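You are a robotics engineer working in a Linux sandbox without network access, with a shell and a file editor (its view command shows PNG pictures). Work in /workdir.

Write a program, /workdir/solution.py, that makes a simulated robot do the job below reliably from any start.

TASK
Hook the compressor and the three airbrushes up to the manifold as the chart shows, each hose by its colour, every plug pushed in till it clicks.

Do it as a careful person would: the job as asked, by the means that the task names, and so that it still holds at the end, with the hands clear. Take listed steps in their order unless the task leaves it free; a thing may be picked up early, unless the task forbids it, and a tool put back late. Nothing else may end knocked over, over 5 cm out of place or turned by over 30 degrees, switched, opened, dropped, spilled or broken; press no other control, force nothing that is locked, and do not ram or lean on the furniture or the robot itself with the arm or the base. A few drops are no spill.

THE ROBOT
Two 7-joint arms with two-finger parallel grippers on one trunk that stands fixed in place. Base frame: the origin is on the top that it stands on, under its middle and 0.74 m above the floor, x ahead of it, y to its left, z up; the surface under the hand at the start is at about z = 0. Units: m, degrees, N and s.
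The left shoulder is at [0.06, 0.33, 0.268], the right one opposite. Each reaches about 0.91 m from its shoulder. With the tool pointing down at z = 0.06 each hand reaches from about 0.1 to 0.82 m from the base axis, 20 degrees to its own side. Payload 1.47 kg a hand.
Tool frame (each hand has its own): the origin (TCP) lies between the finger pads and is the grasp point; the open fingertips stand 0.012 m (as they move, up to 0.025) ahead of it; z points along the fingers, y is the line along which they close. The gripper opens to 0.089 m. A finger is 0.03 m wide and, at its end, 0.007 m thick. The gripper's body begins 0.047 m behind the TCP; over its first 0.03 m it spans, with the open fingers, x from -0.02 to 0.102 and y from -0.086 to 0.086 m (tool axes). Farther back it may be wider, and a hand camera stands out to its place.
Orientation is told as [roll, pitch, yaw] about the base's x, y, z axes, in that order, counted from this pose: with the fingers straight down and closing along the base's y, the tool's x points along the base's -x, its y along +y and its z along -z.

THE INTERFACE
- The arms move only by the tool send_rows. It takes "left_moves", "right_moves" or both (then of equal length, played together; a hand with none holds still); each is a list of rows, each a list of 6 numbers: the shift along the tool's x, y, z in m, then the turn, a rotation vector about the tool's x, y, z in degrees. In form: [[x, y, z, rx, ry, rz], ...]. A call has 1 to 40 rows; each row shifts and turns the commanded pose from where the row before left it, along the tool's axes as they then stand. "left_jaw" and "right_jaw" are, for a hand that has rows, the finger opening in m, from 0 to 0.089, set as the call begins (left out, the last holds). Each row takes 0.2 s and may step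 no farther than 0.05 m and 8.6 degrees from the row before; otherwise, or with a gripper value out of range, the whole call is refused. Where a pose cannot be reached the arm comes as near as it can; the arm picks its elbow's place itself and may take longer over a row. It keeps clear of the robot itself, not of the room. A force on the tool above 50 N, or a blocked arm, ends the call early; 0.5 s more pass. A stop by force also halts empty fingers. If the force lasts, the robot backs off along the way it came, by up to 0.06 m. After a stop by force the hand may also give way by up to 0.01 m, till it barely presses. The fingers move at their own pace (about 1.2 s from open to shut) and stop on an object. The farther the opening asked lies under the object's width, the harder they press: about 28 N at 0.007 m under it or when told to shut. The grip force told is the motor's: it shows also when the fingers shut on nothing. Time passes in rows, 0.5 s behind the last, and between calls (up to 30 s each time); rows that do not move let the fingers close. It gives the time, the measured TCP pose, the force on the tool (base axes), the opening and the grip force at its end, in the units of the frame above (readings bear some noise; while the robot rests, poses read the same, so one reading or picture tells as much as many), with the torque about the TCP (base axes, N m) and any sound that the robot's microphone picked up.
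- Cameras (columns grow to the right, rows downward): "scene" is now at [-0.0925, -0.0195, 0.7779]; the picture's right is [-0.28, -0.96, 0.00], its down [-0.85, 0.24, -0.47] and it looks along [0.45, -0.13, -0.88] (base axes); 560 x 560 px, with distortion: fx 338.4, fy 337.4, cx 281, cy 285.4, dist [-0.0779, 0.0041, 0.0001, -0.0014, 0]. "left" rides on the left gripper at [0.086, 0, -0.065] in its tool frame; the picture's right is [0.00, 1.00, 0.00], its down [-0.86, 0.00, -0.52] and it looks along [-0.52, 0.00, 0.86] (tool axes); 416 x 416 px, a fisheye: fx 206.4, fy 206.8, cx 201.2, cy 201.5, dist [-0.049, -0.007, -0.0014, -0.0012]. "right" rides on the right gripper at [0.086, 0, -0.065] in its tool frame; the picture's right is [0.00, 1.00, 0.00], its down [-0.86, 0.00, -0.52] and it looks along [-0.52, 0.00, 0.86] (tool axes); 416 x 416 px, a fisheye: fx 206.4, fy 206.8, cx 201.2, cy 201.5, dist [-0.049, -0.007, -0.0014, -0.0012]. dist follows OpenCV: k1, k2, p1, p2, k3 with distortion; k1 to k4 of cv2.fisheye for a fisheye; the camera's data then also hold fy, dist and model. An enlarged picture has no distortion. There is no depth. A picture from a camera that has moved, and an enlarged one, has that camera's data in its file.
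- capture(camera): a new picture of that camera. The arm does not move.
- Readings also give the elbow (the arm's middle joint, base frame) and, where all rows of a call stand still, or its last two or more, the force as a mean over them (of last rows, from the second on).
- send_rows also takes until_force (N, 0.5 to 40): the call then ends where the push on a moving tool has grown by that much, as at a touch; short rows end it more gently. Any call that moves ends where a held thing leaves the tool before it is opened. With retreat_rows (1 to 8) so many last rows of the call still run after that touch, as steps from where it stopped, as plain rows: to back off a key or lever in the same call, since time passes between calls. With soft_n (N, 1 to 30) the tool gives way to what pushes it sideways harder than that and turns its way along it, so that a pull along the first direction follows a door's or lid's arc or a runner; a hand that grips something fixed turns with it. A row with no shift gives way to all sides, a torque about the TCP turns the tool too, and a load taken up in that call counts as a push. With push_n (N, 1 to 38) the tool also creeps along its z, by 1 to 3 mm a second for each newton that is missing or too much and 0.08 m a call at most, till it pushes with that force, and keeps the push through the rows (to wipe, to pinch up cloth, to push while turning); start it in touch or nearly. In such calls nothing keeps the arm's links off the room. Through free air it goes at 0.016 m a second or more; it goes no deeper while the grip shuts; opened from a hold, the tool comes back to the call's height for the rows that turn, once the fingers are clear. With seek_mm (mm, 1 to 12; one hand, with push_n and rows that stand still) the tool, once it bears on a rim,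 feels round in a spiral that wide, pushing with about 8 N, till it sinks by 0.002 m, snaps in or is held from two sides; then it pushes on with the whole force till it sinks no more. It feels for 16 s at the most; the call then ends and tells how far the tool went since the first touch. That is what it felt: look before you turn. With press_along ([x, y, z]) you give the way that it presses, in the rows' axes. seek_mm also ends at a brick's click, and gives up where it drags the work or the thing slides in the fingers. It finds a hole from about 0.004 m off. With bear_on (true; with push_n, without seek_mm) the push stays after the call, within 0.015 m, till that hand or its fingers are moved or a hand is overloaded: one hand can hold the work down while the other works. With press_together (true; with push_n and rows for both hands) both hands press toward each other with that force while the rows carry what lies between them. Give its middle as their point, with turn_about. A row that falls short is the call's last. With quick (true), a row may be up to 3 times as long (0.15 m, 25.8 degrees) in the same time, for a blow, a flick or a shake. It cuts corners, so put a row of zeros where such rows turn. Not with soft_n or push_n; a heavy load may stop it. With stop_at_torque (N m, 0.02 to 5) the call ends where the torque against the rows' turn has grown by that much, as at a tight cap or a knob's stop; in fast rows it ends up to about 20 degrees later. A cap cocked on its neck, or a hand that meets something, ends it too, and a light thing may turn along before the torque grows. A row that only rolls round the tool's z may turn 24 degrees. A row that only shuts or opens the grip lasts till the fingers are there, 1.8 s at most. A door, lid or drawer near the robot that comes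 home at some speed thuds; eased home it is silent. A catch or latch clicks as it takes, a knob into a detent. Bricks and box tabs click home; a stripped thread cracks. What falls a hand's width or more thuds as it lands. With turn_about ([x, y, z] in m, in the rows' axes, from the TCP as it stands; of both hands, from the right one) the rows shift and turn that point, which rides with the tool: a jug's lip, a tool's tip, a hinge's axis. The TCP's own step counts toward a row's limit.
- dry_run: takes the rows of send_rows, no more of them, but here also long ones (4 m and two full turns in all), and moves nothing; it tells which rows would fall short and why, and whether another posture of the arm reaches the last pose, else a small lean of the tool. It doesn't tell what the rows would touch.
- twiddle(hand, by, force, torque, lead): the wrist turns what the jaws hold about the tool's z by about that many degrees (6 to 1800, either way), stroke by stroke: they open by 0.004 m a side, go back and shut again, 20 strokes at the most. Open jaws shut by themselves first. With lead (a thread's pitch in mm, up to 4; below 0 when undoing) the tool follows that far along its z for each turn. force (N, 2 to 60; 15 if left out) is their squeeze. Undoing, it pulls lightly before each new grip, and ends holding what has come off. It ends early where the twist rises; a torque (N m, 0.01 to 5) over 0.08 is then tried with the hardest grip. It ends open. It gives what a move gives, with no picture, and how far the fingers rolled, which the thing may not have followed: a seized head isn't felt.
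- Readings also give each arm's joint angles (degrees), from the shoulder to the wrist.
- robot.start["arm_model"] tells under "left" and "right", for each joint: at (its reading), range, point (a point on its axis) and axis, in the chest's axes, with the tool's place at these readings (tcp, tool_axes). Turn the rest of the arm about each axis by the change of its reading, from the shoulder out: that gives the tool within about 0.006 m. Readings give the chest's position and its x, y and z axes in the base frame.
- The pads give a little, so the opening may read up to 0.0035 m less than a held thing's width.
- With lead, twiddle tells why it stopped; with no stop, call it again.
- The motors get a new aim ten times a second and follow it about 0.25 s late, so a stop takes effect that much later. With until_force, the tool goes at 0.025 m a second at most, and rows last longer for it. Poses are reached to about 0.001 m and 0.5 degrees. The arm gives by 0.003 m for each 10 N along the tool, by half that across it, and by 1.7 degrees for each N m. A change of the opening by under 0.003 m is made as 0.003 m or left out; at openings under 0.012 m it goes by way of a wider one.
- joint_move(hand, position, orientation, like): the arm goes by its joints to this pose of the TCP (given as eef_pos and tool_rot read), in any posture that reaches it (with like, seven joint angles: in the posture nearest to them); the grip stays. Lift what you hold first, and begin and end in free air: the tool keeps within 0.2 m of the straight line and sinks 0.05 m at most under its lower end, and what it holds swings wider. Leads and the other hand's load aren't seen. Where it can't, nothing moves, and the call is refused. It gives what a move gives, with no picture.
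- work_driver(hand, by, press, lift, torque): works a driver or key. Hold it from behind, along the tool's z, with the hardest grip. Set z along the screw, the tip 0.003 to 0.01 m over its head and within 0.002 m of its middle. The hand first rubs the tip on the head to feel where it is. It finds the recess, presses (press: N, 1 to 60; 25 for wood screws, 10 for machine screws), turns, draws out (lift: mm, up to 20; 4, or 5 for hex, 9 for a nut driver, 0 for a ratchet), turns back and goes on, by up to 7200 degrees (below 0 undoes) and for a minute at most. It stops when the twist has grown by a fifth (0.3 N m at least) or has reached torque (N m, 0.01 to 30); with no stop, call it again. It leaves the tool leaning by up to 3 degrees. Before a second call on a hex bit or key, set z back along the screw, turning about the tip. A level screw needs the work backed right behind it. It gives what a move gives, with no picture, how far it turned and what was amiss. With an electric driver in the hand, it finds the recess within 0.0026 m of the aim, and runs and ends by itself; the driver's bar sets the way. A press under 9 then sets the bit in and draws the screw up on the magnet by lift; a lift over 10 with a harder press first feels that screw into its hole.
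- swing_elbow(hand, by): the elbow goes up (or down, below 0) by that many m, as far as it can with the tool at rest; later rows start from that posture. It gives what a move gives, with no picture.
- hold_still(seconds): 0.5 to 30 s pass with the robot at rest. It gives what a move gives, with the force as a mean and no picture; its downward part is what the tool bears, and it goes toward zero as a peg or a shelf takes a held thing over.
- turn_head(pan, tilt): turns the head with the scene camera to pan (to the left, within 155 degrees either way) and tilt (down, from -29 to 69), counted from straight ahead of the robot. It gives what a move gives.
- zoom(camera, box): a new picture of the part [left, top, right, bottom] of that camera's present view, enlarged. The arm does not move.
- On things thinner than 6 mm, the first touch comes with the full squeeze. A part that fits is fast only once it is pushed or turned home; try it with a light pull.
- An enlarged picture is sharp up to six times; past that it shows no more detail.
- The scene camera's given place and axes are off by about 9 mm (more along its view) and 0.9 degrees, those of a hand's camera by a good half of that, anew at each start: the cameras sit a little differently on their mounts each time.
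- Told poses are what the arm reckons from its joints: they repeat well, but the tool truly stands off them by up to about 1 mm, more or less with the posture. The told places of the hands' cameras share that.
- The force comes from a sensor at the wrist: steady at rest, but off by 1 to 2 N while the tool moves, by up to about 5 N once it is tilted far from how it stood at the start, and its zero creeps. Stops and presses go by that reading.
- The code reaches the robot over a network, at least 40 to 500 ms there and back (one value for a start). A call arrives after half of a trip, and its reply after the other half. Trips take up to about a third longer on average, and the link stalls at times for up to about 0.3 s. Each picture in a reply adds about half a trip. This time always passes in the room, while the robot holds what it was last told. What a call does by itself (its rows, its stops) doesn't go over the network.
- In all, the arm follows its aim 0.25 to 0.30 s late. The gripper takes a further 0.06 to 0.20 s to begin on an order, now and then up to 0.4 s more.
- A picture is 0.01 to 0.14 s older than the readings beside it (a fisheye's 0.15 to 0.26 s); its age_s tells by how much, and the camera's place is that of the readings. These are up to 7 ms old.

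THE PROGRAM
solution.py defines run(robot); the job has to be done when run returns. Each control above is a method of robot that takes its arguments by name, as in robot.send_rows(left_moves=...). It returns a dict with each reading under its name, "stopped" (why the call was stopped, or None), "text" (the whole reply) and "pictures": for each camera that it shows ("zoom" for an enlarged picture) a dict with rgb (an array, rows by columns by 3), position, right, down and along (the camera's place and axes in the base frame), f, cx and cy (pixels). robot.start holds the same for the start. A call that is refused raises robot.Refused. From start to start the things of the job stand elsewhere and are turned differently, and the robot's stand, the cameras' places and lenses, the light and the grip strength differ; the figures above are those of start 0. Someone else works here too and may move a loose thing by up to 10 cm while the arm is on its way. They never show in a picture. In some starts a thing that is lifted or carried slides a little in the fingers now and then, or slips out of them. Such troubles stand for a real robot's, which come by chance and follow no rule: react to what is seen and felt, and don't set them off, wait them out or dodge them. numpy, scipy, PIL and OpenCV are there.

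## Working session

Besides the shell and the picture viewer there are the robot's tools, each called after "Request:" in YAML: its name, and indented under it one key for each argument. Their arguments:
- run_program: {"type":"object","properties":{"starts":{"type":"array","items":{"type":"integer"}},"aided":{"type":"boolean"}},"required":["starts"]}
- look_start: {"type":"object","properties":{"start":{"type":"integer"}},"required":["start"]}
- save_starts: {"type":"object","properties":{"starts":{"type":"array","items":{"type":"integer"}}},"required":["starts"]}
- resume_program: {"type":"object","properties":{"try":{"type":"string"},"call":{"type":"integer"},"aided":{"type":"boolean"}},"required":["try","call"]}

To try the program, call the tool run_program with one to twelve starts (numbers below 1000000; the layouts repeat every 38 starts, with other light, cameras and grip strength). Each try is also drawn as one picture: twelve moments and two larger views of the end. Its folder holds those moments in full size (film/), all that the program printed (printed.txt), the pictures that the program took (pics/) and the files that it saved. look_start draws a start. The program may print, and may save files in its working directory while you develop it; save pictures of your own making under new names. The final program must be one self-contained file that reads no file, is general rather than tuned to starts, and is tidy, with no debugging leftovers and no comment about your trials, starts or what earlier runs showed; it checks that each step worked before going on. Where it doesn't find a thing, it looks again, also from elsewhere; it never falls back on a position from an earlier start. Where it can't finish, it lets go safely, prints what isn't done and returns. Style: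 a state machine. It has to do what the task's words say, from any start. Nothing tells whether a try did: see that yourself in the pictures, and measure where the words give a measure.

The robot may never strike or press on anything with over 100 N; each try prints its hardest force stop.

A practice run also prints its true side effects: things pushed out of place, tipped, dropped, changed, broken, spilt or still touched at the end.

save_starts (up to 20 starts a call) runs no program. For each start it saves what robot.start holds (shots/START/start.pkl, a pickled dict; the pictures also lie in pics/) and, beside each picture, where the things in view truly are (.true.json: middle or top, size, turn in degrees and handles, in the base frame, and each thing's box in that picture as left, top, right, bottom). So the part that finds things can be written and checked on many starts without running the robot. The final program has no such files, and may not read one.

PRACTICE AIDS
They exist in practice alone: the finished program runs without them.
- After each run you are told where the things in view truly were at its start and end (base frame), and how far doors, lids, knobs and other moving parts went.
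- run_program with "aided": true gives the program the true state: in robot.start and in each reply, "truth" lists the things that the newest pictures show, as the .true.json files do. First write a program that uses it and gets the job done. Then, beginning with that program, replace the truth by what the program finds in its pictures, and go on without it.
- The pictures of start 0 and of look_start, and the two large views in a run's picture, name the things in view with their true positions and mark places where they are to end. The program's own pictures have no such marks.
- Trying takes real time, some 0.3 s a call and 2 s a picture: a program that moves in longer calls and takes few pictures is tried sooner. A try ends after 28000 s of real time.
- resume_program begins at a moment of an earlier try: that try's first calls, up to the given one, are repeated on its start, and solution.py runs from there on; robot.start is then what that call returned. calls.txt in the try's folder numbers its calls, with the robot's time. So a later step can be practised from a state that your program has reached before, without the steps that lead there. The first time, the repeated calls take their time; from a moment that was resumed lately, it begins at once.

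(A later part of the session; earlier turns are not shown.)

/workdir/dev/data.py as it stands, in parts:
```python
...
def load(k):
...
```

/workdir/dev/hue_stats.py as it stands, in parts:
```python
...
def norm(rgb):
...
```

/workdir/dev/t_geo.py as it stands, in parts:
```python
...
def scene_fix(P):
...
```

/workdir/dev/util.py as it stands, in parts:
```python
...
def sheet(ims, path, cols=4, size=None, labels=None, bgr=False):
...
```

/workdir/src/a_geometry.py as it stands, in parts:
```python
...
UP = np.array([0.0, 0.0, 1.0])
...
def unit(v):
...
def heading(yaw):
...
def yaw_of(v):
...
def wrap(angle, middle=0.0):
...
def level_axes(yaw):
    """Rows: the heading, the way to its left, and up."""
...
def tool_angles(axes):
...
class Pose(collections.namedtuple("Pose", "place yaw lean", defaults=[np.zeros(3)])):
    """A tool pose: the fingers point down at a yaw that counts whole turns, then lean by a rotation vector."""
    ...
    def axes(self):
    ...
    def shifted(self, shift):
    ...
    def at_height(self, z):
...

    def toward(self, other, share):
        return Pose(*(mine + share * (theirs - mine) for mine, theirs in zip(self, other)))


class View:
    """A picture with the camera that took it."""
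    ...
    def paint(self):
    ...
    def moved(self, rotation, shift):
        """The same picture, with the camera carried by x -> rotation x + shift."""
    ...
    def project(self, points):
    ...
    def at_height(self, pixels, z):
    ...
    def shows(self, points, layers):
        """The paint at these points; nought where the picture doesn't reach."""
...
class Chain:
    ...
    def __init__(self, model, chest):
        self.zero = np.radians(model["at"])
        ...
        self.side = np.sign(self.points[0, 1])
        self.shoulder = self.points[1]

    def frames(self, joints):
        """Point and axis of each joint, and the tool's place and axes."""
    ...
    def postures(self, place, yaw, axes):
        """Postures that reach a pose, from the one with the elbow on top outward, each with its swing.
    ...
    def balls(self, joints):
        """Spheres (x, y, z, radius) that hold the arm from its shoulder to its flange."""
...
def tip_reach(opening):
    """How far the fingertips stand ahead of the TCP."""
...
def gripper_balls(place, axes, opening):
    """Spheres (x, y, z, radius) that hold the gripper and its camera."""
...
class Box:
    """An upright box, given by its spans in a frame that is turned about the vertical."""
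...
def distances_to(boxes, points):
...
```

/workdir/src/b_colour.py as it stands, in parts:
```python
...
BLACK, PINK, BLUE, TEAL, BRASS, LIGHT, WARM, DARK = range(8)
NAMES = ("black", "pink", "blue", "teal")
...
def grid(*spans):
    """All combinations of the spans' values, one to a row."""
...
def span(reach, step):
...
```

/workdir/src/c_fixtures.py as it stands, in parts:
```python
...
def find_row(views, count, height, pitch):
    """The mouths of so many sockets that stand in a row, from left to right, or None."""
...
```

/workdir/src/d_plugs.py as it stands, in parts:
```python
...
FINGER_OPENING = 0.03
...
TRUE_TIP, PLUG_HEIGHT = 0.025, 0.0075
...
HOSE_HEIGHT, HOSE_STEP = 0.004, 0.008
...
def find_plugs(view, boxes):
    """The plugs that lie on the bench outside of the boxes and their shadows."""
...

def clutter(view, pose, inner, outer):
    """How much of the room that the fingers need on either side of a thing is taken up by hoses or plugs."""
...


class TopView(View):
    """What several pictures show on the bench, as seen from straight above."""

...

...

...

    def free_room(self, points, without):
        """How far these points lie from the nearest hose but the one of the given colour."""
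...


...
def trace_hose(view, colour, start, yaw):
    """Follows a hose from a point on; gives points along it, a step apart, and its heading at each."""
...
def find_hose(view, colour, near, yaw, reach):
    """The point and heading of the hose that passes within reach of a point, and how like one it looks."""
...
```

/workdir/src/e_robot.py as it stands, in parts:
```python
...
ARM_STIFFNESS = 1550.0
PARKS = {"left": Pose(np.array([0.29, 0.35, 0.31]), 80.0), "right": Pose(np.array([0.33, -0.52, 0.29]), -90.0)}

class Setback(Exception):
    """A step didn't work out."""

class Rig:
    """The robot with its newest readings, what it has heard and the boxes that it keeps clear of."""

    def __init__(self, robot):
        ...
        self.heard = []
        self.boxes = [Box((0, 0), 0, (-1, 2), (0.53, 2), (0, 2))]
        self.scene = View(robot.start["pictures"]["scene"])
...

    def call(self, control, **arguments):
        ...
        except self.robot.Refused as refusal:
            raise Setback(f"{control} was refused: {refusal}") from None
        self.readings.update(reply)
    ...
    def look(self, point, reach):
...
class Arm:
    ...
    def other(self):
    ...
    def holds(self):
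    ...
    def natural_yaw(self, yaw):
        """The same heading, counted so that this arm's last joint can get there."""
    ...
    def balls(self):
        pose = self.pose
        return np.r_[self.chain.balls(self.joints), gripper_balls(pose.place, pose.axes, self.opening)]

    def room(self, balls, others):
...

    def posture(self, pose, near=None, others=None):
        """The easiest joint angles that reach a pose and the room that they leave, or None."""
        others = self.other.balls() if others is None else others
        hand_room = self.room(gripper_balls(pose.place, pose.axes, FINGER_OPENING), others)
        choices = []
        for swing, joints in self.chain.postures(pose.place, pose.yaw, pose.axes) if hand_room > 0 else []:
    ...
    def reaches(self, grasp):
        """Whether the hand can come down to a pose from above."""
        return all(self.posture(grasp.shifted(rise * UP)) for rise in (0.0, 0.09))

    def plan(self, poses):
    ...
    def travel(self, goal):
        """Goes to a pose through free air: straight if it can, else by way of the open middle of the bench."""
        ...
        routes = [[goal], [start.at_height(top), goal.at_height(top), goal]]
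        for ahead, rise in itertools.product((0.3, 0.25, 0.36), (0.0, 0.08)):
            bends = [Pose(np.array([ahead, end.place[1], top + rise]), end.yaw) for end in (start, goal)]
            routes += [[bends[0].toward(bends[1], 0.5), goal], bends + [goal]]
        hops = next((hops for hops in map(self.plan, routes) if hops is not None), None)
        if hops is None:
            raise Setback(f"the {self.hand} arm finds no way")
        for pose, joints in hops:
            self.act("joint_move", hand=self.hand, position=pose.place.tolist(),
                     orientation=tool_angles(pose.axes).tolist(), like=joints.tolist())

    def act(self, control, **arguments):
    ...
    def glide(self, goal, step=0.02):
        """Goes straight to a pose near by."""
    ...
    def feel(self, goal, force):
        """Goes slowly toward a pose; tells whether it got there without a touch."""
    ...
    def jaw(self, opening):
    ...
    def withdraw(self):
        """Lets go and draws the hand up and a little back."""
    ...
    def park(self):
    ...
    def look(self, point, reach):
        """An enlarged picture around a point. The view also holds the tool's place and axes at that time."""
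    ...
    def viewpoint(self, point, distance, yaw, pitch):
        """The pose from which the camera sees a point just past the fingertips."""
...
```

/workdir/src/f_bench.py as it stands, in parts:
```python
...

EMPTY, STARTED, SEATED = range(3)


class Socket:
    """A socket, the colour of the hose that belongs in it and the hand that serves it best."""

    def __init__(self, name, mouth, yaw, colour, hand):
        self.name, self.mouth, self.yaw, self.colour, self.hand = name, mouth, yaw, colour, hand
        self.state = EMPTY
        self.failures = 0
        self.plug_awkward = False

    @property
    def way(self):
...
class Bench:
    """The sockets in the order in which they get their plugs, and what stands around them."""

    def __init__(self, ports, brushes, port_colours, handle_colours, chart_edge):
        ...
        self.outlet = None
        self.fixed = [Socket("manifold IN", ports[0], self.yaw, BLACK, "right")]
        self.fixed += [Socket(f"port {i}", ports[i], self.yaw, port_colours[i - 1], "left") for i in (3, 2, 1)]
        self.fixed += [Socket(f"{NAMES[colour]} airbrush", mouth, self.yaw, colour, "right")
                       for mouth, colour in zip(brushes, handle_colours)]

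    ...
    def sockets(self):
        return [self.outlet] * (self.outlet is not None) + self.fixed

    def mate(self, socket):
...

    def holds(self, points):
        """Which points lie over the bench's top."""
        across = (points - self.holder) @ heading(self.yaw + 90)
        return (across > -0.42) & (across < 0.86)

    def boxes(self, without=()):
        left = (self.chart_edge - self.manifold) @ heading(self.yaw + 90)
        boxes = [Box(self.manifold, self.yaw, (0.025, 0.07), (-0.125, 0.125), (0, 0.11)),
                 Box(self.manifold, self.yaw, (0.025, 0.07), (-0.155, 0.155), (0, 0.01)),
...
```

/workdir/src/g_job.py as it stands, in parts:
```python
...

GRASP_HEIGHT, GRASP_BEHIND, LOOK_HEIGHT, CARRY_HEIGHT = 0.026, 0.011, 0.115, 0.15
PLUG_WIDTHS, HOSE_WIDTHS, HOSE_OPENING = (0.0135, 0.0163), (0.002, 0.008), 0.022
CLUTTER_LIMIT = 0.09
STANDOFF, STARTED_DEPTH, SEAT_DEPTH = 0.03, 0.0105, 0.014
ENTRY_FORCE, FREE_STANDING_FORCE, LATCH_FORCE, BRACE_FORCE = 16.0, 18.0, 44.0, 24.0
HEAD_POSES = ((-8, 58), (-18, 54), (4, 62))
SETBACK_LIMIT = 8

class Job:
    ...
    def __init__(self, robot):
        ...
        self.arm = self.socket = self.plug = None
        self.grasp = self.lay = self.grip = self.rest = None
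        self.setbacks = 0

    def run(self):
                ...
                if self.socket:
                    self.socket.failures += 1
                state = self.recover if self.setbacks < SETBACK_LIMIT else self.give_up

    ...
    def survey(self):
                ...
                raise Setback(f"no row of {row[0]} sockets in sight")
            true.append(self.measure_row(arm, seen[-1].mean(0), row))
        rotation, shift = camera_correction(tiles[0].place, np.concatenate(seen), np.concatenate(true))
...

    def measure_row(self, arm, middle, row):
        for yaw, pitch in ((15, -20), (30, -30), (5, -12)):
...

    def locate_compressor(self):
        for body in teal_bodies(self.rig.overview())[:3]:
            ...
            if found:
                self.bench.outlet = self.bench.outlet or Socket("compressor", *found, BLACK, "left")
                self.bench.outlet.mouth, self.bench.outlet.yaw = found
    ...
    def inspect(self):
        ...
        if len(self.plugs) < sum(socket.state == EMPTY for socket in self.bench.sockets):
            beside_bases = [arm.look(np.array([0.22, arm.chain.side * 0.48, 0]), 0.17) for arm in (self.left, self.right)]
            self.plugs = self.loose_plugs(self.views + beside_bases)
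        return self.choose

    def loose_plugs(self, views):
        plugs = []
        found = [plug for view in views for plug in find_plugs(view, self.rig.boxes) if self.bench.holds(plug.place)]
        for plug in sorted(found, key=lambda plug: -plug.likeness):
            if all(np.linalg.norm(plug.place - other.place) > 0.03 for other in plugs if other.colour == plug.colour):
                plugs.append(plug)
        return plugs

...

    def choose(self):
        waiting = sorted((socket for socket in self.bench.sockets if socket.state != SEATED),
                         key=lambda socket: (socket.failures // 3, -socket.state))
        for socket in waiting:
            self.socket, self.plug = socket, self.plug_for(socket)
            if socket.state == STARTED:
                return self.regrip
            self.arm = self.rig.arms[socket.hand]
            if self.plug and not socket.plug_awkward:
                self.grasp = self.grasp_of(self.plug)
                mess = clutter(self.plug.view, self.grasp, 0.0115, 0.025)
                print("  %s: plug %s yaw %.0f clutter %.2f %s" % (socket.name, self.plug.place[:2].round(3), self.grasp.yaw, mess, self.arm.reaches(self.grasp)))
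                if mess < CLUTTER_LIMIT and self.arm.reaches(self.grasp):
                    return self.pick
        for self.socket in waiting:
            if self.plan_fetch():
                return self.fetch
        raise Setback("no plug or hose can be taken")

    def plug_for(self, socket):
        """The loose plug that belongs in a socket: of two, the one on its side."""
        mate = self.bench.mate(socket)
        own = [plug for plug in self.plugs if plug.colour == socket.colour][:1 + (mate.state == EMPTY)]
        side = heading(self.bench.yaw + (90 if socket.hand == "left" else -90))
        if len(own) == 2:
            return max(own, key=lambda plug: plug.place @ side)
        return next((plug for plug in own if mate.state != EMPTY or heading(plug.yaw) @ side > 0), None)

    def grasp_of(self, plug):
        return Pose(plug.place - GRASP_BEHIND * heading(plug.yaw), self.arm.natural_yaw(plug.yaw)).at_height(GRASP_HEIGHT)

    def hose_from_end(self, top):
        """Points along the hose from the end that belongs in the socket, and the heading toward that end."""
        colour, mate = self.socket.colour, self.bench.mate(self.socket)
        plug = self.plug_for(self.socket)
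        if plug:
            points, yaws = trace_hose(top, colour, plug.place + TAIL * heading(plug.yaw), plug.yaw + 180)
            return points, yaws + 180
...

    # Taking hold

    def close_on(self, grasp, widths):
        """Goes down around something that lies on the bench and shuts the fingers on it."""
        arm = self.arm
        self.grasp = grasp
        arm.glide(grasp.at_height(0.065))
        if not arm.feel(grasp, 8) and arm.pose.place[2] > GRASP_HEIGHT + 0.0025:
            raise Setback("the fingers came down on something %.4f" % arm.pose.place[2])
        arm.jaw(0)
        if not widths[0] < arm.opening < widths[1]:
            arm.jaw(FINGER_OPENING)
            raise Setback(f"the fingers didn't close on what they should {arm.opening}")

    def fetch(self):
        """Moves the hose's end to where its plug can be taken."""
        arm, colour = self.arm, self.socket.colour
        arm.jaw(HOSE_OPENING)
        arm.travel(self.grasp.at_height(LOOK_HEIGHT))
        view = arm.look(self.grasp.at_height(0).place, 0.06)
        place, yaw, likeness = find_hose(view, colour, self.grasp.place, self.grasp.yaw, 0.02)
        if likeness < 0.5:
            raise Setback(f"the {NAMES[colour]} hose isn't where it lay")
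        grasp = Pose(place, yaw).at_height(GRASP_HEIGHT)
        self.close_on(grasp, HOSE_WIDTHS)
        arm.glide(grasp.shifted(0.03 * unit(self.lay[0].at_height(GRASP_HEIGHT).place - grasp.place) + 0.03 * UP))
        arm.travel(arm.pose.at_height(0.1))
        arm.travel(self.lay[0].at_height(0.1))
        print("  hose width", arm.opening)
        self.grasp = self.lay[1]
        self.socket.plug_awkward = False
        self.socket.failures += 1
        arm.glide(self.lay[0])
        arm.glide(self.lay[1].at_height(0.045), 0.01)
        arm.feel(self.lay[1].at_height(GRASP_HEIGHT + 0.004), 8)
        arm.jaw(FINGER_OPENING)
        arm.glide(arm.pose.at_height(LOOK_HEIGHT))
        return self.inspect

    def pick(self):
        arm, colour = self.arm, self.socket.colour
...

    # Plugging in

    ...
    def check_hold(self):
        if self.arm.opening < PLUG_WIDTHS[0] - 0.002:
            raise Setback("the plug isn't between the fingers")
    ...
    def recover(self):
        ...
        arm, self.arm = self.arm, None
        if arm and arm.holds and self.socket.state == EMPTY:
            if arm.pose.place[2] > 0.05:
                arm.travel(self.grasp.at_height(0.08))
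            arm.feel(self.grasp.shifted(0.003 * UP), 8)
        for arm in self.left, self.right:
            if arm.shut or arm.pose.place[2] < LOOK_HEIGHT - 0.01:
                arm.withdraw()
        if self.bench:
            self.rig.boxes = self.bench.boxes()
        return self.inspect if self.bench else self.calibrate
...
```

View /workdir/v/a.png

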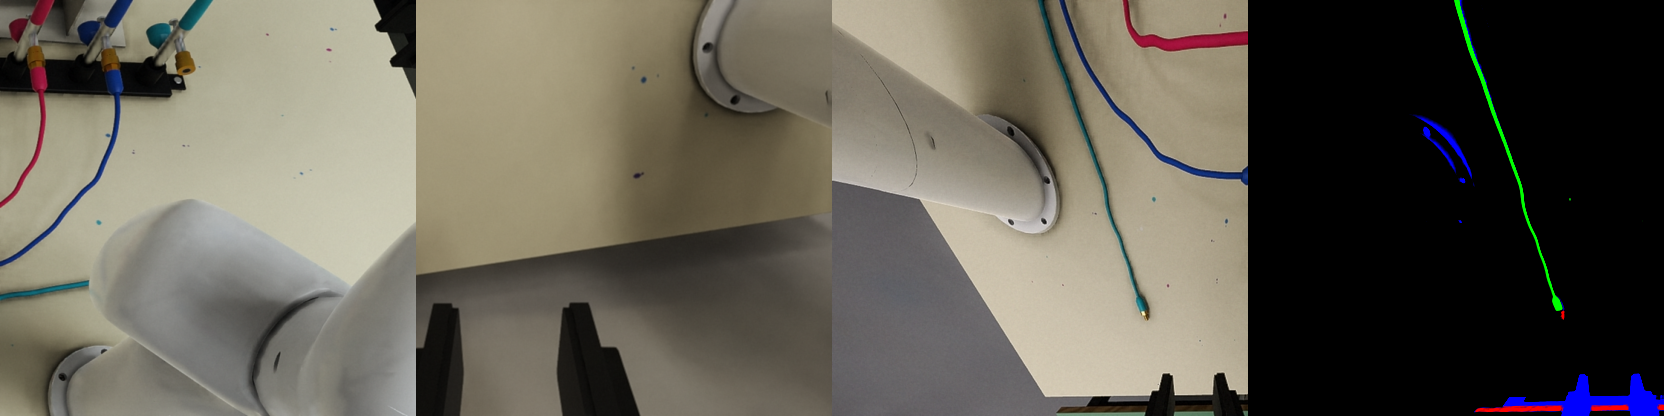

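```bash
cd /workdir && mkdir -p old && cp -r src old/src_v1 && git mv 2>/dev/null; mv src/g_job.py src/h_job.py && python3 - <<'E'
import re
def sub(path, old, new, count=1):
    s=open(path).read(); assert s.count(old)>=1, (path, old); open(path,'w').write(s.replace(old,new,count))

e='src/e_robot.py'
sub(e,'''class Rig:''','''class Refusal(Setback):
    """The robot didn't take an order."""


class Rig:''')
sub(e,'raise Setback(f"{control} was refused','raise Refusal(f"{control} was refused')
sub(e,'''        self.boxes = [Box((0, 0), 0, (-1, 2), (0.53, 2), (0, 2))]''','''        self.boxes = [TRUNK, Box((0, 0), 0, (-1, 2), (0.53, 2), (0, 2))]''')
sub(e,'''PARKS = {''','''LOOK_RISE = 0.09
TRUNK = Box((0, 0), 0, (-0.1, 0.06), (-0.04, 0.04), (0, 0.9))
PARKS = {''')
sub(e,'''        return np.r_[self.chain.balls(self.joints), gripper_balls(pose.place, pose.axes, self.opening)]
''','''        return np.r_[self.chain.foot, self.chain.balls(self.joints), gripper_balls(pose.place, pose.axes, self.opening)]
''')
sub(e,'''    def posture(self, pose, near=None, others=None):
        """The easiest joint angles that reach a pose and the room that they leave, or None."""
        others = self.other.balls() if others is None else others
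        hand_room = self.room(gripper_balls(pose.place, pose.axes, FINGER_OPENING), others)
''','''    def posture(self, pose, near=None):
        """The easiest joint angles that reach a pose and the room that they leave, or None."""
        others = self.other.balls()
        hand_room = self.room(gripper_balls(pose.place, pose.axes, FINGER_OPENING), np.r_[others, self.chain.foot])
''')
sub(e,'''        """Whether the hand can come down to a pose from above."""
        return all(self.posture(grasp.shifted(rise * UP)) for rise in (0.0, 0.09))
''','''        """Whether the hand can come down to a pose along its fingers."""
        return all(self.posture(grasp.drawn_back(by)) for by in (0.0, LOOK_RISE))
''')
sub(e,'''        for ahead, rise in itertools.product((0.3, 0.25, 0.36), (0.0, 0.08)):
            bends = [Pose(np.array([ahead, end.place[1], top + rise]), end.yaw) for end in (start, goal)]
            routes += [[bends[0].toward(bends[1], 0.5), goal], bends + [goal]]
        hops = next((hops for hops in map(self.plan, routes) if hops is not None), None)
        if hops is None:
            raise Setback(f"the {self.hand} arm finds no way")
        for pose, joints in hops:
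            self.act("joint_move", hand=self.hand, position=pose.place.tolist(),
                     orientation=tool_angles(pose.axes).tolist(), like=joints.tolist())
''','''        for rise, ahead in itertools.product((0.0, 0.08), (0.3, 0.25, 0.36)):
            bends = [end._replace(place=np.array([ahead, end.place[1], top + rise])) for end in (start, goal)]
            routes += [[bends[0].toward(bends[1], 0.5), goal], bends + [goal]]
        for hops in map(self.plan, routes):
            if hops is not None:
                with contextlib.suppress(Refusal):
                    for pose, joints in hops:
                        self.act("joint_move", hand=self.hand, position=pose.place.tolist(),
                                 orientation=tool_angles(pose.axes).tolist(), like=joints.tolist())
                    return
        raise Setback(f"the {self.hand} arm finds no way")
''')
sub(e,'''        pose = self.pose
        self.glide(pose.shifted(-0.03 * pose.axes[:, 2] - [0.004, 0, 0]))
''','''        self.glide(self.pose.drawn_back(0.03).shifted([-0.004, 0, 0]))
''')

a='src/a_geometry.py'
sub(a,'''    def toward(self, other, share):''','''    def drawn_back(self, by):
        return self.shifted(-by * self.axes[:, 2])

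    def toward(self, other, share):''')
sub(a,'''        self.shoulder = self.points[1]
''','''        self.shoulder = self.points[1]
        self.foot = np.array([np.r_[self.shoulder[:2], z, 0.06] for z in np.arange(0.0, self.shoulder[2], 0.04)])
''')

f='src/f_bench.py'
s=open(f).read()
s=s.replace('''    """A socket, the colour of the hose that belongs in it and the hand that serves it best."""

    def __init__(self, name, mouth, yaw, colour, hand):
        self.name, self.mouth, self.yaw, self.colour, self.hand = name, mouth, yaw, colour, hand
        self.state = EMPTY
        self.failures = 0
        self.plug_awkward = False
''','''    """A socket, the colour of the hose that belongs in it, the hand that serves it and the stage when it is due."""

    def __init__(self, name, mouth, yaw, colour, hand, stage):
        self.name, self.mouth, self.yaw, self.colour, self.hand, self.stage = name, mouth, yaw, colour, hand, stage
        self.state = EMPTY
        self.tries = 0
        self.plug_awkward = False

    @property
    def turn(self):
        """A socket that gives trouble lets others go first."""
        return self.stage + self.tries // TRIES_IN_TURN
''')
s=s.replace('EMPTY, STARTED, SEATED = range(3)\n','EMPTY, STARTED, SEATED = range(3)\nTRIES_IN_TURN = 5\n')
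s=s.replace('''    """The sockets in the order in which they get their plugs, and what stands around them."""''','''    """The sockets and what stands around them.

    The manifold's inlet is due first, since its plug lies where the other hoses will hang. A hose that has its
    left plug in pushes its right one out into the open, so the airbrushes come last.
    """''')
s=s.replace('BLACK, "right")]','BLACK, "right", 0)]').replace('"left") for i in (3, 2, 1)]','"left", 1) for i in (3, 2, 1)]').replace('colour, "right")\n','colour, "right", 2)\n')
s=s.replace('return [self.outlet] * (self.outlet is not None) + self.fixed','return self.fixed + [self.outlet] * (self.outlet is not None)')
s=s.replace('''    def holds(self, points):
        """Which points lie over the bench's top."""
        across = (points - self.holder) @ heading(self.yaw + 90)
        return (across > -0.42) & (across < 0.86)
''','''    def margin(self, points):
        """How far these points lie within the left and right edges of the bench's top."""
        across = (points - self.holder) @ heading(self.yaw + 90)
        return np.minimum(across + 0.42, 0.86 - across)
''')
s=s.replace("        boxes = [Box(self.manifold, self.yaw, (0.025, 0.07), (-0.125","        boxes = [TRUNK,\n                 Box(self.manifold, self.yaw, (0.025, 0.07), (-0.125")
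open(f,'w').write(s)
E
cat > src/g_fetch.py <<'E'


# ---------------------------------------------------------------- taking things off the bench

PAD_HALF, PAD_THICKNESS, TIP_CLEARANCE, GRASP_BEHIND = 0.0145, 0.007, 0.001, 0.011
CLUTTER_LIMIT = 0.09
STIFF_LENGTH, SEATED_LENGTH = 0.12, 0.036

Part = collections.namedtuple("Part", "radius opening widths leans")
PLUG = Part(PLUG_HEIGHT, 0.025, (0.0135, 0.0163), [(0, 0), (0, 18), (0, -18), (15, 0), (-15, 0), (0, 32), (0, -32),
                                                   (12, 25), (12, -25), (-12, 25), (-12, -25)])
HOSE = Part(0.003, 0.017, (0.002, 0.008), [(0, 0), (0, 15), (0, -15), (0, 28), (0, -28)])


class Grasp(collections.namedtuple("Grasp", "arm part place yaw lean", defaults=[(0, 0)])):
    """A way to pinch a plug or a hose that lies on the bench: where, at which yaw, and with which roll and pitch."""

    @property
    def pose(self):
        """The tool's pose, with the fingers' lowest corner just clear of the bench."""
        pose = Pose(np.zeros(3), self.yaw, np.r_[self.lean, 0] @ level_axes(self.yaw))
        along, across, down = pose.axes.T
        height = (TIP_CLEARANCE + PAD_HALF * abs(along[2]) + (self.part.opening / 2 + PAD_THICKNESS) * abs(across[2])
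                  - tip_reach(self.part.opening) * down[2])
        pinch = -PAD_HALF * np.clip(2 * along[2], -0.8, 0.8) * along
        pinch += (self.part.radius - height - pinch[2]) / down[2] * down
        return pose.shifted(self.place - pinch).at_height(height)

    def reachable(self):
        return self.arm.reaches(self.pose)

    def cluttered(self, view):
        """Whether hoses or plugs lie in the room that the fingers need on either side."""
        beside = np.arange(self.part.radius + 0.004, self.part.opening / 2 + PAD_THICKNESS + 0.0025, 0.001)
        sides = np.array([grid(span(PAD_HALF + 0.003, 0.001), side * beside) for side in (-1, 1)])
        spots = self.place * [1, 1, 0] + HOSE_HEIGHT * UP + sides @ level_axes(self.yaw)[:2]
        return view.shows(spots, slice(LIGHT)).max(2).mean(1).max() > CLUTTER_LIMIT


def plug_grasp(arm, plug):
    """The grasp from which a plug can be pushed into a socket."""
    return Grasp(arm, PLUG, plug.place - GRASP_BEHIND * heading(plug.yaw), arm.natural_yaw(plug.yaw))


def trailed(nodes, lead):
    """Where a chain's nodes come to lie when its first one is led along each of many paths."""
    links = np.linalg.norm(np.diff(nodes, axis=0), axis=1)
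    chains = np.repeat(nodes[:, None], lead.shape[1], 1)
    for chains[0] in lead:
        for i, link in enumerate(links):
            chains[i + 1] = chains[i] + link * unit(chains[i + 1] - chains[i])
    return chains


Move = collections.namedtuple("Move", "cost grasp length start lay")


class Fetch:
    """Plans how to bring a plug that can't be taken as it lies to an open spot."""

    def __init__(self, rig, bench, socket, top, plug, mate_plug):
        self.rig, self.bench, self.socket, self.top, self.plug = rig, bench, socket, top, plug
        self.mate = bench.mate(socket)
        self.taker = rig.arms[socket.hand]
        self.chance = np.random.default_rng(socket.tries)
        self.points, self.yaws = self.trace(mate_plug)

    def trace(self, mate_plug):
        """Points along the hose from the wanted plug on, and the heading toward that plug at each."""
        colour = self.socket.colour
        if self.plug:
            points, yaws = trace_hose(self.top, colour, self.plug.place, self.plug.yaw + 180)
            return points, yaws + 180
        if self.mate.state != EMPTY:
            start, yaw = self.as_seen(self.seat), self.mate.yaw + 180
        elif mate_plug:
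            start, yaw = mate_plug.place, mate_plug.yaw + 180
        else:
            middle = self.bench.manifold - 0.2 * heading(self.bench.yaw)
            start, yaw, _ = find_hose(self.top, colour, middle, 90 * self.taker.chain.side, 0.18)
        points, yaws = trace_hose(self.top, colour, start, yaw)
        return points[::-1], yaws[::-1]

    @property
    def seat(self):
        return self.mate.mouth - SEATED_LENGTH * self.mate.way

    def as_seen(self, point):
        """Where a raised point seems to lie on the bench."""
        return self.rig.scene.at_height(self.rig.scene.project(point), HOSE_HEIGHT)

    def whim(self, shape=None):
        """Noise for the costs that grows with each try, so that a move which didn't help isn't made again and again."""
        return self.chance.normal(0, 0.015 * min(self.socket.tries, 4), shape)

    def grasps(self):
        """The free spots on the plug and the hose with the ways to hold them, the easiest first."""
        spots = [(i, HOSE, self.points[i], self.yaws[i - 2:i + 3].mean()) for i in range(7, len(self.points) - 3, 2)]
        if self.plug:
            spots += [(1, PLUG, self.plug.place - GRASP_BEHIND * heading(self.plug.yaw), self.plug.yaw)]
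        options = []
        for i, part, place, yaw in spots:
            if not Grasp(None, part, place, yaw).cluttered(self.top):
                cost = 0.6 * i * HOSE_STEP + self.whim()
                for arm, flip, lean in itertools.product(self.rig.arms.values(), (0, 180), part.leans):
                    grasp, side = Grasp(arm, part, place, arm.natural_yaw(yaw + flip), lean), arm.chain.side
                    strain = 0.002 * math.hypot(*lean) + 0.0003 * abs(grasp.yaw - 90 * side) + max(0, -side * place[1])
                    options.append((cost + strain + 0.3 * self.whim(), i, grasp))
        return sorted(options, key=lambda option: option[0])

    def best(self):
        moves, used = [], []
        for cost, i, grasp in self.grasps()[:400]:
            if len(moves) < 3 and all(abs(i - other) > 4 for other in used) and grasp.reachable():
                move = self.move_for(i, grasp)
                if move:
                    used.append(i)
                    moves.append(move._replace(cost=move.cost + cost))
        return min(moves, key=lambda move: move.cost, default=None)

    def anchor_for(self, i, places):
        """For each place of the held point: the point from which the hose will run to it, and the cost of its slack.

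        A hose springs back from a tight bend or a hump, and it mustn't be pulled taut against its socket.
        """
        if self.mate.state == EMPTY:
            slack = np.linalg.norm(self.points[i] - self.points[-1]) - np.linalg.norm(places - self.points[-1], axis=1)
            return self.points[-1], 0.8 * np.maximum(slack - 0.08, 0)
        seat, out = self.seat * [1, 1, 0], -self.mate.way
        to_seat = np.linalg.norm(self.points[i:] - self.as_seen(self.seat), axis=1)
        length = (to_seat.argmin() * HOSE_STEP + to_seat.min() - np.linalg.norm(self.as_seen(self.seat) - seat))
        apart = np.linalg.norm(places - seat, axis=1)
        leg = (length ** 2 - apart ** 2) / (2 * np.maximum(length - (places - seat) @ out, 1e-6))
        knees = seat + leg[:, None] * out
        bend = np.degrees(np.arccos(unit(places - knees) @ out))
        taut = (apart > 0.9 * length) | (leg < 0.06)
        return knees, np.where(taut, np.inf, 0.004 * np.maximum(bend - 100, 0))

    def move_for(self, i, grasp):
        """The best move from a grasp at the hose's point i, or None."""
        length, yaw = i * HOSE_STEP, wrap(grasp.yaw, self.yaws[i])
        yaw = yaw if abs(yaw - self.yaws[i]) < 90 else yaw + 180
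        places = grasp.place * [1, 1, 0] + grid(span(0.3, 0.015), span(0.3, 0.015), [0.0])
        anchors, costs = self.anchor_for(i, places)
        turns = wrap(np.degrees(np.arctan2(*(places - anchors)[:, 1::-1].T)) - yaw)
        starts = places + min(length / 2, 0.05) * heading(yaw + turns)
        stiff = min(length, STIFF_LENGTH)
        shares = np.linspace(0, 1, 16)[:, None]
        hands = grasp.place + shares[..., None] * (starts - grasp.place)
        lead = np.r_[hands, places[None]] + stiff * heading(yaw + np.r_[shares, [[1]]] * turns)
        marks = np.linspace(length - stiff, 0, math.ceil((length - stiff) / STIFF_LENGTH) + 1)
        chains = np.r_[places[None], trailed(self.points[np.round(marks / HOSE_STEP).astype(int)], lead)] * [1, 1, 0]
        plugs, ways = chains[-1], unit(chains[-1] - chains[-2])
        costs = (costs + self.awkwardness(plugs, ways) + 0.4 * np.linalg.norm(places - grasp.place, axis=1)
                 + 0.0007 * np.abs(turns) + 0.5 * self.whim(len(places)))
        usable = (np.isfinite(costs) & (np.abs(turns) < 100) & (np.linalg.norm(plugs - self.points[0], axis=1) > 0.04)
                  & (distances_to(self.rig.boxes, places + 0.05 * UP) > 0.04) & (self.bench.margin(plugs) > 0.06))
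        for j in np.flatnonzero(usable)[np.argsort(costs[usable])][:40]:
            lay = grasp._replace(place=places[j], yaw=grasp.yaw + turns[j])
            start = lay._replace(place=starts[j]).pose.shifted(0.06 * UP)
            if lay.reachable() and grasp.arm.posture(start):
                self.predicted = plugs[j], yaw_of(ways[j])
                return Move(costs[j], grasp, length, start, lay.pose)
        return None

    def awkwardness(self, plugs, ways):
        """How hard it would be to take a plug that lay at each of these places, pointing that way."""
        room = np.min([self.top.free_room(plugs + by * ways, self.socket.colour) for by in (-0.03, -0.01, 0.02)], 0)
        from_fixtures = distances_to(self.rig.boxes, plugs + 0.05 * UP)
        from_shoulder = np.linalg.norm((plugs - self.taker.chain.shoulder)[:, :2], axis=1)
        lacking = (1.5 * np.maximum(0.05 - room, 0) + np.maximum(0.085 - from_fixtures, 0)
                   + np.maximum(0.27 - from_shoulder, 0) + np.maximum(from_shoulder - 0.65, 0)
                   + np.maximum(0.17 - plugs[:, 0], 0))
        return 4 * lacking + 0.1 * np.linalg.norm(plugs - self.socket.mouth, axis=1)
E
python3 - <<'E'
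def sub(path, old, new, count=1):
    s=open(path).read(); assert s.count(old)>=1, (path, old); open(path,'w').write(s.replace(old,new,count))
def between(path, a, b, new):
    s=open(path).read(); i=s.index(a); j=s.index(b,i); open(path,'w').write(s[:i]+new+s[j:])
between('/workdir/src/d_plugs.py','def clutter(','class TopView','')
h='/workdir/src/h_job.py'
between(h,'GRASP_HEIGHT, GRASP_BEHIND','STANDOFF,','CARRY_HEIGHT = 0.15\n')
sub(h,'SETBACK_LIMIT = 8','SETBACK_LIMIT, MOVE_LIMIT = 10, 14')
sub(h,'''        self.grasp = self.lay = self.grip = self.rest = None
        self.setbacks = 0
''','''        self.grasp = self.move = self.grip = self.rest = None
        self.setbacks = self.moves = 0
''')
sub(h,'self.socket.failures += 1\n                state','self.socket.tries += 1\n                state')
sub(h,'true.append(self.measure_row(arm, seen[-1].mean(0), row))','true.append(self.measure_row(arm, seen[-1], row))')
between(h,'    def measure_row','    def locate_compressor','''    def measure_row(self, arm, guesses, row):
        for yaw, pitch in ((15, -20), (30, -30), (5, -12)):
            arm.travel(arm.viewpoint(guesses.mean(0), 0.23, arm.chain.side * yaw, pitch))
            mouths = find_row([arm.look(guess, 0.05) for guess in guesses], *row)
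            if mouths is not None:
                arm.park()
                return mouths
        raise Setback(f"the {arm.hand} camera doesn't find the row of {row[0]} sockets")

''')
sub(h,'BLACK, "left")','BLACK, "left", 1)')
between(h,'            beside_bases =','        return self.choose','''            for arm, across in itertools.product((self.right, self.left), (0.33, 0.46, 0.59)):
                spot = np.array([0.2, arm.chain.side * across, 0])
                if self.bench.margin(spot) > 0:
                    self.views.append(arm.look(spot, 0.09))
            self.plugs = self.loose_plugs(self.views)
''')
sub(h,'''        found = [plug for view in views for plug in find_plugs(view, self.rig.boxes) if self.bench.holds(plug.place)]
        for plug in sorted(found, key=lambda plug: -plug.likeness):
            if all(np.linalg.norm(plug.place - other.place) > 0.03 for other in plugs if other.colour == plug.colour):
                plugs.append(plug)
''','''        found = [plug for view in views for plug in find_plugs(view, self.rig.boxes)]
        for plug in sorted(found, key=lambda plug: -plug.likeness):
            known = [other.place for other in plugs if other.colour == plug.colour]
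            if self.bench.margin(plug.place) > 0 and all(math.dist(plug.place, place) > 0.03 for place in known):
                plugs.append(plug)
''')
between(h,'    def choose(self):','    def plug_for','''    def choose(self):
        """Of the sockets that are due, serves the most pressing one."""
        waiting = [socket for socket in self.bench.sockets if socket.state != SEATED]
        grasps = {socket: self.direct_grasp(socket) for socket in waiting if socket.state == EMPTY}
        waiting.sort(key=lambda socket: (socket.turn, self.urgency(socket, grasps.get(socket))))
        for socket in waiting:
            self.socket, self.plug, self.grasp = socket, self.plug_for(socket), grasps.get(socket)
            if socket.state == STARTED:
                return self.regrip
            if self.grasp:
                return self.pick
            mate_plug = self.plug_for(self.bench.mate(socket))
            planner = Fetch(self.rig, self.bench, socket, TopView(self.views), self.plug, mate_plug)
            self.move = planner.best()
            DEBUG_FETCH(self, planner)
            if self.move and self.moves < MOVE_LIMIT:
                return self.fetch
        raise Setback("no plug or hose can be taken")

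    def urgency(self, socket, grasp):
        """First what is begun; then plugs close under the sockets, which other hoses would soon shut in."""
        if socket.state == STARTED or grasp and socket.tries:
            return 0
        plug = self.plug_for(socket)
        if not grasp and plug and (self.bench.manifold - plug.place) @ heading(self.bench.yaw) < 0.07:
            return 1
        return 2 if grasp else 3

    def direct_grasp(self, socket):
        plug = self.plug_for(socket)
        if plug and not socket.plug_awkward:
            grasp = plug_grasp(self.rig.arms[socket.hand], plug)
            if not grasp.cluttered(plug.view) and grasp.reachable():
                return grasp
        return None

''')
between(h,'    def grasp_of(self','    # Plugging in','''    # Taking hold

    def approach(self, grasp):
        """Hovers over a plug or hose, looks where it lies now, and gives the grasp that fits that."""
        self.arm = arm = grasp.arm
        colour = self.socket.colour
        arm.jaw(grasp.part.opening)
        arm.travel(grasp.pose.drawn_back(LOOK_RISE))
        view = arm.look(grasp.place, 0.07)
        if grasp.part is PLUG:
            near = [plug for plug in find_plugs(view, self.rig.boxes)
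                    if plug.colour == colour and math.dist(plug.place, self.plug.place) < 0.03]
            if not near:
                raise Setback(f"the {NAMES[colour]} plug isn't where it lay")
            self.plug = max(near, key=lambda plug: plug.likeness)
            place, yaw = plug_grasp(arm, self.plug).place, self.plug.yaw
        else:
            place, yaw, likeness = find_hose(view, colour, grasp.place, grasp.yaw, 0.02)
            if likeness < 0.5:
                raise Setback(f"the {NAMES[colour]} hose isn't where it lay")
        self.socket.plug_awkward = True
        grasp = grasp._replace(place=place, yaw=grasp.yaw + wrap(2 * (yaw - grasp.yaw)) / 2)
        if grasp.cluttered(view):
            raise Setback("there is no room for the fingers")
        return grasp

    def close_on(self, grasp):
        """Goes down around what lies on the bench and shuts the fingers on it."""
        arm, pose, (least, most) = self.arm, grasp.pose, grasp.part.widths
        self.grasp = grasp
        arm.glide(pose.drawn_back(0.04))
        if not arm.feel(pose, 8) and arm.pose.place[2] > pose.place[2] + 0.0025:
            raise Setback("the fingers came down on something %.4f" % (arm.pose.place[2] - pose.place[2]))
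        arm.jaw(0)
        if not least < arm.opening < most:
            width = arm.opening
            arm.jaw(grasp.part.opening)
            raise Setback(f"the fingers didn't close on what they should {width}")
        self.socket.plug_awkward = False

    def fetch(self):
        """Moves the hose's end to where its plug can be taken."""
        self.moves += 1
        self.close_on(self.approach(self.move.grasp))
        arm, start, lay = self.arm, self.move.start, self.move.lay
        pose = arm.pose
        arm.glide(pose.drawn_back(0.025).shifted(0.02 * unit((start.place - pose.place) * [1, 1, 0] + 1e-6)))
        arm.travel(arm.pose.at_height(start.place[2] + 0.015))
        arm.travel(start.shifted(0.015 * UP))
        if not arm.holds:
            raise Setback("the hose has slipped from the fingers")
        arm.glide(start)
        arm.glide(lay.shifted(0.02 * UP), 0.01)
        arm.feel(lay.shifted(0.004 * UP), 8)
        arm.withdraw()
        self.socket.tries += 1
        return self.inspect

    def pick(self):
        self.socket.plug_awkward = self.socket.tries > 0
        self.close_on(self.approach(self.grasp))
        pose = self.grasp.pose
        self.grip = pose.axes.T @ (self.plug.place - pose.at_height(self.arm.pose.place[2]).place)
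        return self.carry

''')
sub(h,'PLUG_WIDTHS[0]','PLUG.widths[0]')
sub(h,'self.socket.failures += 1','self.socket.tries += 1')
between(h,'        if arm and arm.holds and self','        if self.bench:\n            self.rig.boxes','''        if arm and arm.holds and self.socket.state == EMPTY:
            with contextlib.suppress(Setback):
                if arm.pose.place[2] > 0.05:
                    arm.travel(self.grasp.pose.shifted(0.06 * UP))
            arm.feel(arm.pose.at_height(self.grasp.pose.place[2] + 0.003), 8)
        for arm in self.left, self.right:
            if arm.shut or arm.pose.place[2] < 0.1:
                arm.withdraw()
''')
s=open('/workdir/dev/debug.py').read()
s+='''

def DEBUG_FETCH(job, planner):
    m = job.move; p = job.plug
    at = '%s %.0f' % (p.place[:2].round(3), p.yaw) if p else 'unseen'
    if not m: print('  no move for', job.socket.name, at, len(planner.points)); return
    i = round(m.length / HOSE_STEP); g = m.grasp
    planner.move_for(i, g)
    print('  fetch %s %s: %s %s l%.2f lean%s at %s %.0f to %s %.0f -> %s %.0f c%.2f t%.0f' % (job.socket.name, at, g.arm.hand, 'plug' if g.part is PLUG else 'hose', m.length, g.lean, g.place[:2].round(3), g.yaw, m.lay.place[:2].round(3), m.lay.yaw, planner.predicted[0][:2].round(3), planner.predicted[1], m.cost, job.rig.readings['clock']))
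'''
open('/workdir/dev/debug.py','w').write(s)
E
cd /workdir; ./build.sh dev/debug.py; cat dev/t_geo.py | head -12
```

```text
exec(open('dev/t_plug.py').read().split("if __name__")[0])
np.set_printoptions(precision=1,suppress=True,linewidth=220)
# scene camera corrected by true sockets, then look at label / chart corners
def scene_fix(P):
    B=P['B']; tm=np.array([[B[0]-.043,B[1]+d,.055] for d in (.39,.33,.27,.21)]); ta=np.array([[B[0]-.043,B[1]+d,.093] for d in (.085,0,-.085)])
    V=View(P['man']); m=find_row([V],4,.055,.06); a=find_row([View(P['ab'])],3,.093,.085)
    rays=unit(np.r_[m,a]-V.place); X=np.r_[tm,ta]
    def res(p):
        return np.r_[((unit(X-V.place-p[:3])-rays@turn(p[3:]).T)/.0012).ravel(),p/np.r_[[.007]*3,[.01]*3]]
    p=least_squares(res,np.zeros(6)).x; R=turn(p[3:]); return R,V.place+p[:3]-R@V.place
if __name__=='__main__':
  ims=[]
```

```bash
cd /workdir && cat > dev/t_fetch.py <<'E'
exec(open('dev/t_geo.py').read().split("if __name__=='__main__':\n  ims=[]\n  for k in (0,1,6,16)")[0])
np.set_printoptions(precision=2)
from multiprocessing import Pool
class R: pass
def one(k):
    P=load(k); F=scene_fix(P); B=P['B']; C=P['C']; yaw=C['yaw']+90; S=np.array(C['centre'])-.095*heading(yaw); S[2]=.055
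    r=R(); r.start=start(k); job=Job(r); rig=job.rig; rig.scene=View(P['scene'])
    tm=np.array([[B[0]-.043,B[1]+d,.055] for d in (.39,.33,.27,.21)]); ta=np.array([[B[0]-.043,B[1]+d,.093] for d in (.085,0,-.085)])
    job.bench=b=Bench(tm,ta,[TEAL,PINK,BLUE],[PINK,BLUE,TEAL],tm[0]+[.1,.03,0]); b.outlet=Socket('compressor',S,yaw,BLACK,'left',1); rig.boxes=b.boxes()
    for h,a in rig.arms.items():
        p=PARKS[h]; j=a.chain.postures(p.place,p.yaw,p.axes)[0][1]
        rig.readings.update({h+'_eef_pos':p.place,h+'_tool_rot':tool_angles(p.axes),h+'_joint angles':j,h+'_width':.03})
    job.views=[View(P[n]).moved(*F) for n in 'LR']; job.plugs=job.loose_plugs(job.views); T=TopView(job.views)
    cols=np.array([(0,0,0),(255,60,120),(40,60,255),(0,170,170),(230,170,0)])
    im=np.uint8(np.clip(255-T.paint@(255-cols)*.6,0,255)); pt=lambda p: tuple(int(x) for x in T.project(np.array(p)))
    im[:,int((B[0]-.043+.1)/.002):]=235
    for s in b.sockets: cv2.circle(im,pt(s.mouth),5,(200,120,0),-1)
    out=[]
    for s in b.sockets:
        if s.stage==2 or job.direct_grasp(s): continue
        t0=time.time(); f=Fetch(rig,b,s,T,job.plug_for(s),job.plug_for(b.mate(s))); m=f.best(); t=time.time()-t0
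        if not m: out.append('%s NONE %.0fs'%(s.name,t)); continue
        g=m.grasp; f.move_for(round(m.length/HOSE_STEP),g); c=tuple(int(x) for x in cols[s.colour])
        out.append('%s%s %s%s l%.2f %s y%.0f c%.2f %.0fs'%(s.name[-4:],'' if f.plug else '?',g.arm.hand[0],'P' if g.part is PLUG else 'H',m.length,g.lean,g.yaw,m.cost,t))
        cv2.arrowedLine(im,pt(g.place),pt(m.lay.place),(0,160,0),2,tipLength=.15); p,y=f.predicted
        cv2.line(im,pt(p-.025*heading(y)),pt(p+.025*heading(y)),c,5); cv2.line(im,pt(m.lay.place),pt(p),c,1)
    return np.ascontiguousarray(im[100:700,80:360].transpose(1,0,2)[::-1,::-1]),'%d '%k+' | '.join(out)
if __name__=='__main__':
    res=Pool(4).map(one,range(20))
    for _,t in res: print(t)
    sheet([r[0] for r in res],'v/a.png',cols=4,size=(450,210),labels=range(20))
E
nproc; time python3 dev/t_fetch.py 2>&1 | tail -30
```

```text
2
0 rt 3 rP l0.01 (15, 0) y-99 c0.13 1s | rt 1 lP l0.01 (15, 0) y93 c0.13 1s
1 d IN lH l0.31 (0, 0) y100 c0.40 1s | rt 2 lH l0.07 (0, -15) y86 c0.17 1s | ssor lH l0.06 (0, 0) y103 c0.07 1s
2 rt 1 lP l0.01 (0, -18) y98 c0.15 1s
3 d IN rH l0.06 (0, 0) y-99 c0.18 1s | rt 2 lH l0.10 (0, 0) y90 c0.14 1s
4 d IN rH l0.14 (0, 15) y-76 c0.25 1s | rt 3 lH l0.06 (0, 0) y99 c0.10 1s
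5 d IN rP l0.01 (15, 0) y-83 c0.17 1s | rt 1 lP l0.01 (15, 0) y84 c0.11 1s
6 d IN rH l0.17 (0, 0) y-95 c0.23 3s | rt 2 rH l0.25 (0, 15) y-117 c0.35 5s
7 d IN rP l0.01 (15, 0) y-100 c0.15 1s | ssor rH l0.36 (0, 0) y-96 c0.42 1s
8 rt 3 rH l0.18 (0, 0) y-106 c0.21 1s | rt 2 rH l0.34 (0, 0) y-83 c0.34 1s
9 d IN rP l0.01 (15, 0) y-91 c0.11 1s | rt 3 lP l0.01 (15, 0) y82 c0.16 1s
10 d IN lH l0.36 (0, 0) y99 c0.35 1s | rt 2 lH l0.07 (0, 15) y80 c0.13 1s | rt 1 lP l0.01 (15, 0) y85 c0.13 2s
11 d IN lH l0.41 (0, 0) y96 c0.47 1s | rt 2 rH l0.18 (0, 0) y-111 c0.23 1s | rt 1 lP l0.01 (15, 0) y85 c0.12 1s
12 d IN rP l0.01 (15, 0) y-85 c0.23 1s | rt 1 lH l0.07 (0, 0) y92 c0.16 1s
13 d IN lH l0.31 (0, 0) y88 c0.38 1s
14 d IN lH l0.36 (0, 0) y72 c0.37 1s
15 rt 1 lP l0.01 (15, 0) y88 c0.12 1s | ssor rH l0.33 (0, 0) y-89 c0.37 1s
16 rt 2 lP l0.01 (-15, 0) y91 c0.17 2s | ssor lH l0.06 (0, 0) y85 c0.07 1s
17 d IN rP l0.01 (15, 0) y-98 c0.16 1s | rt 1 lH l0.06 (0, 0) y89 c0.12 0s | ssor lP l0.01 (-15, 0) y81 c0.07 1s
18 
19 d IN rH l0.06 (0, 0) y-79 c0.19 0s | rt 2 rH l0.20 (0, 15) y-111 c0.31 2s
real	0m22.753s
user	0m43.954s
sys	0m0.769s
```

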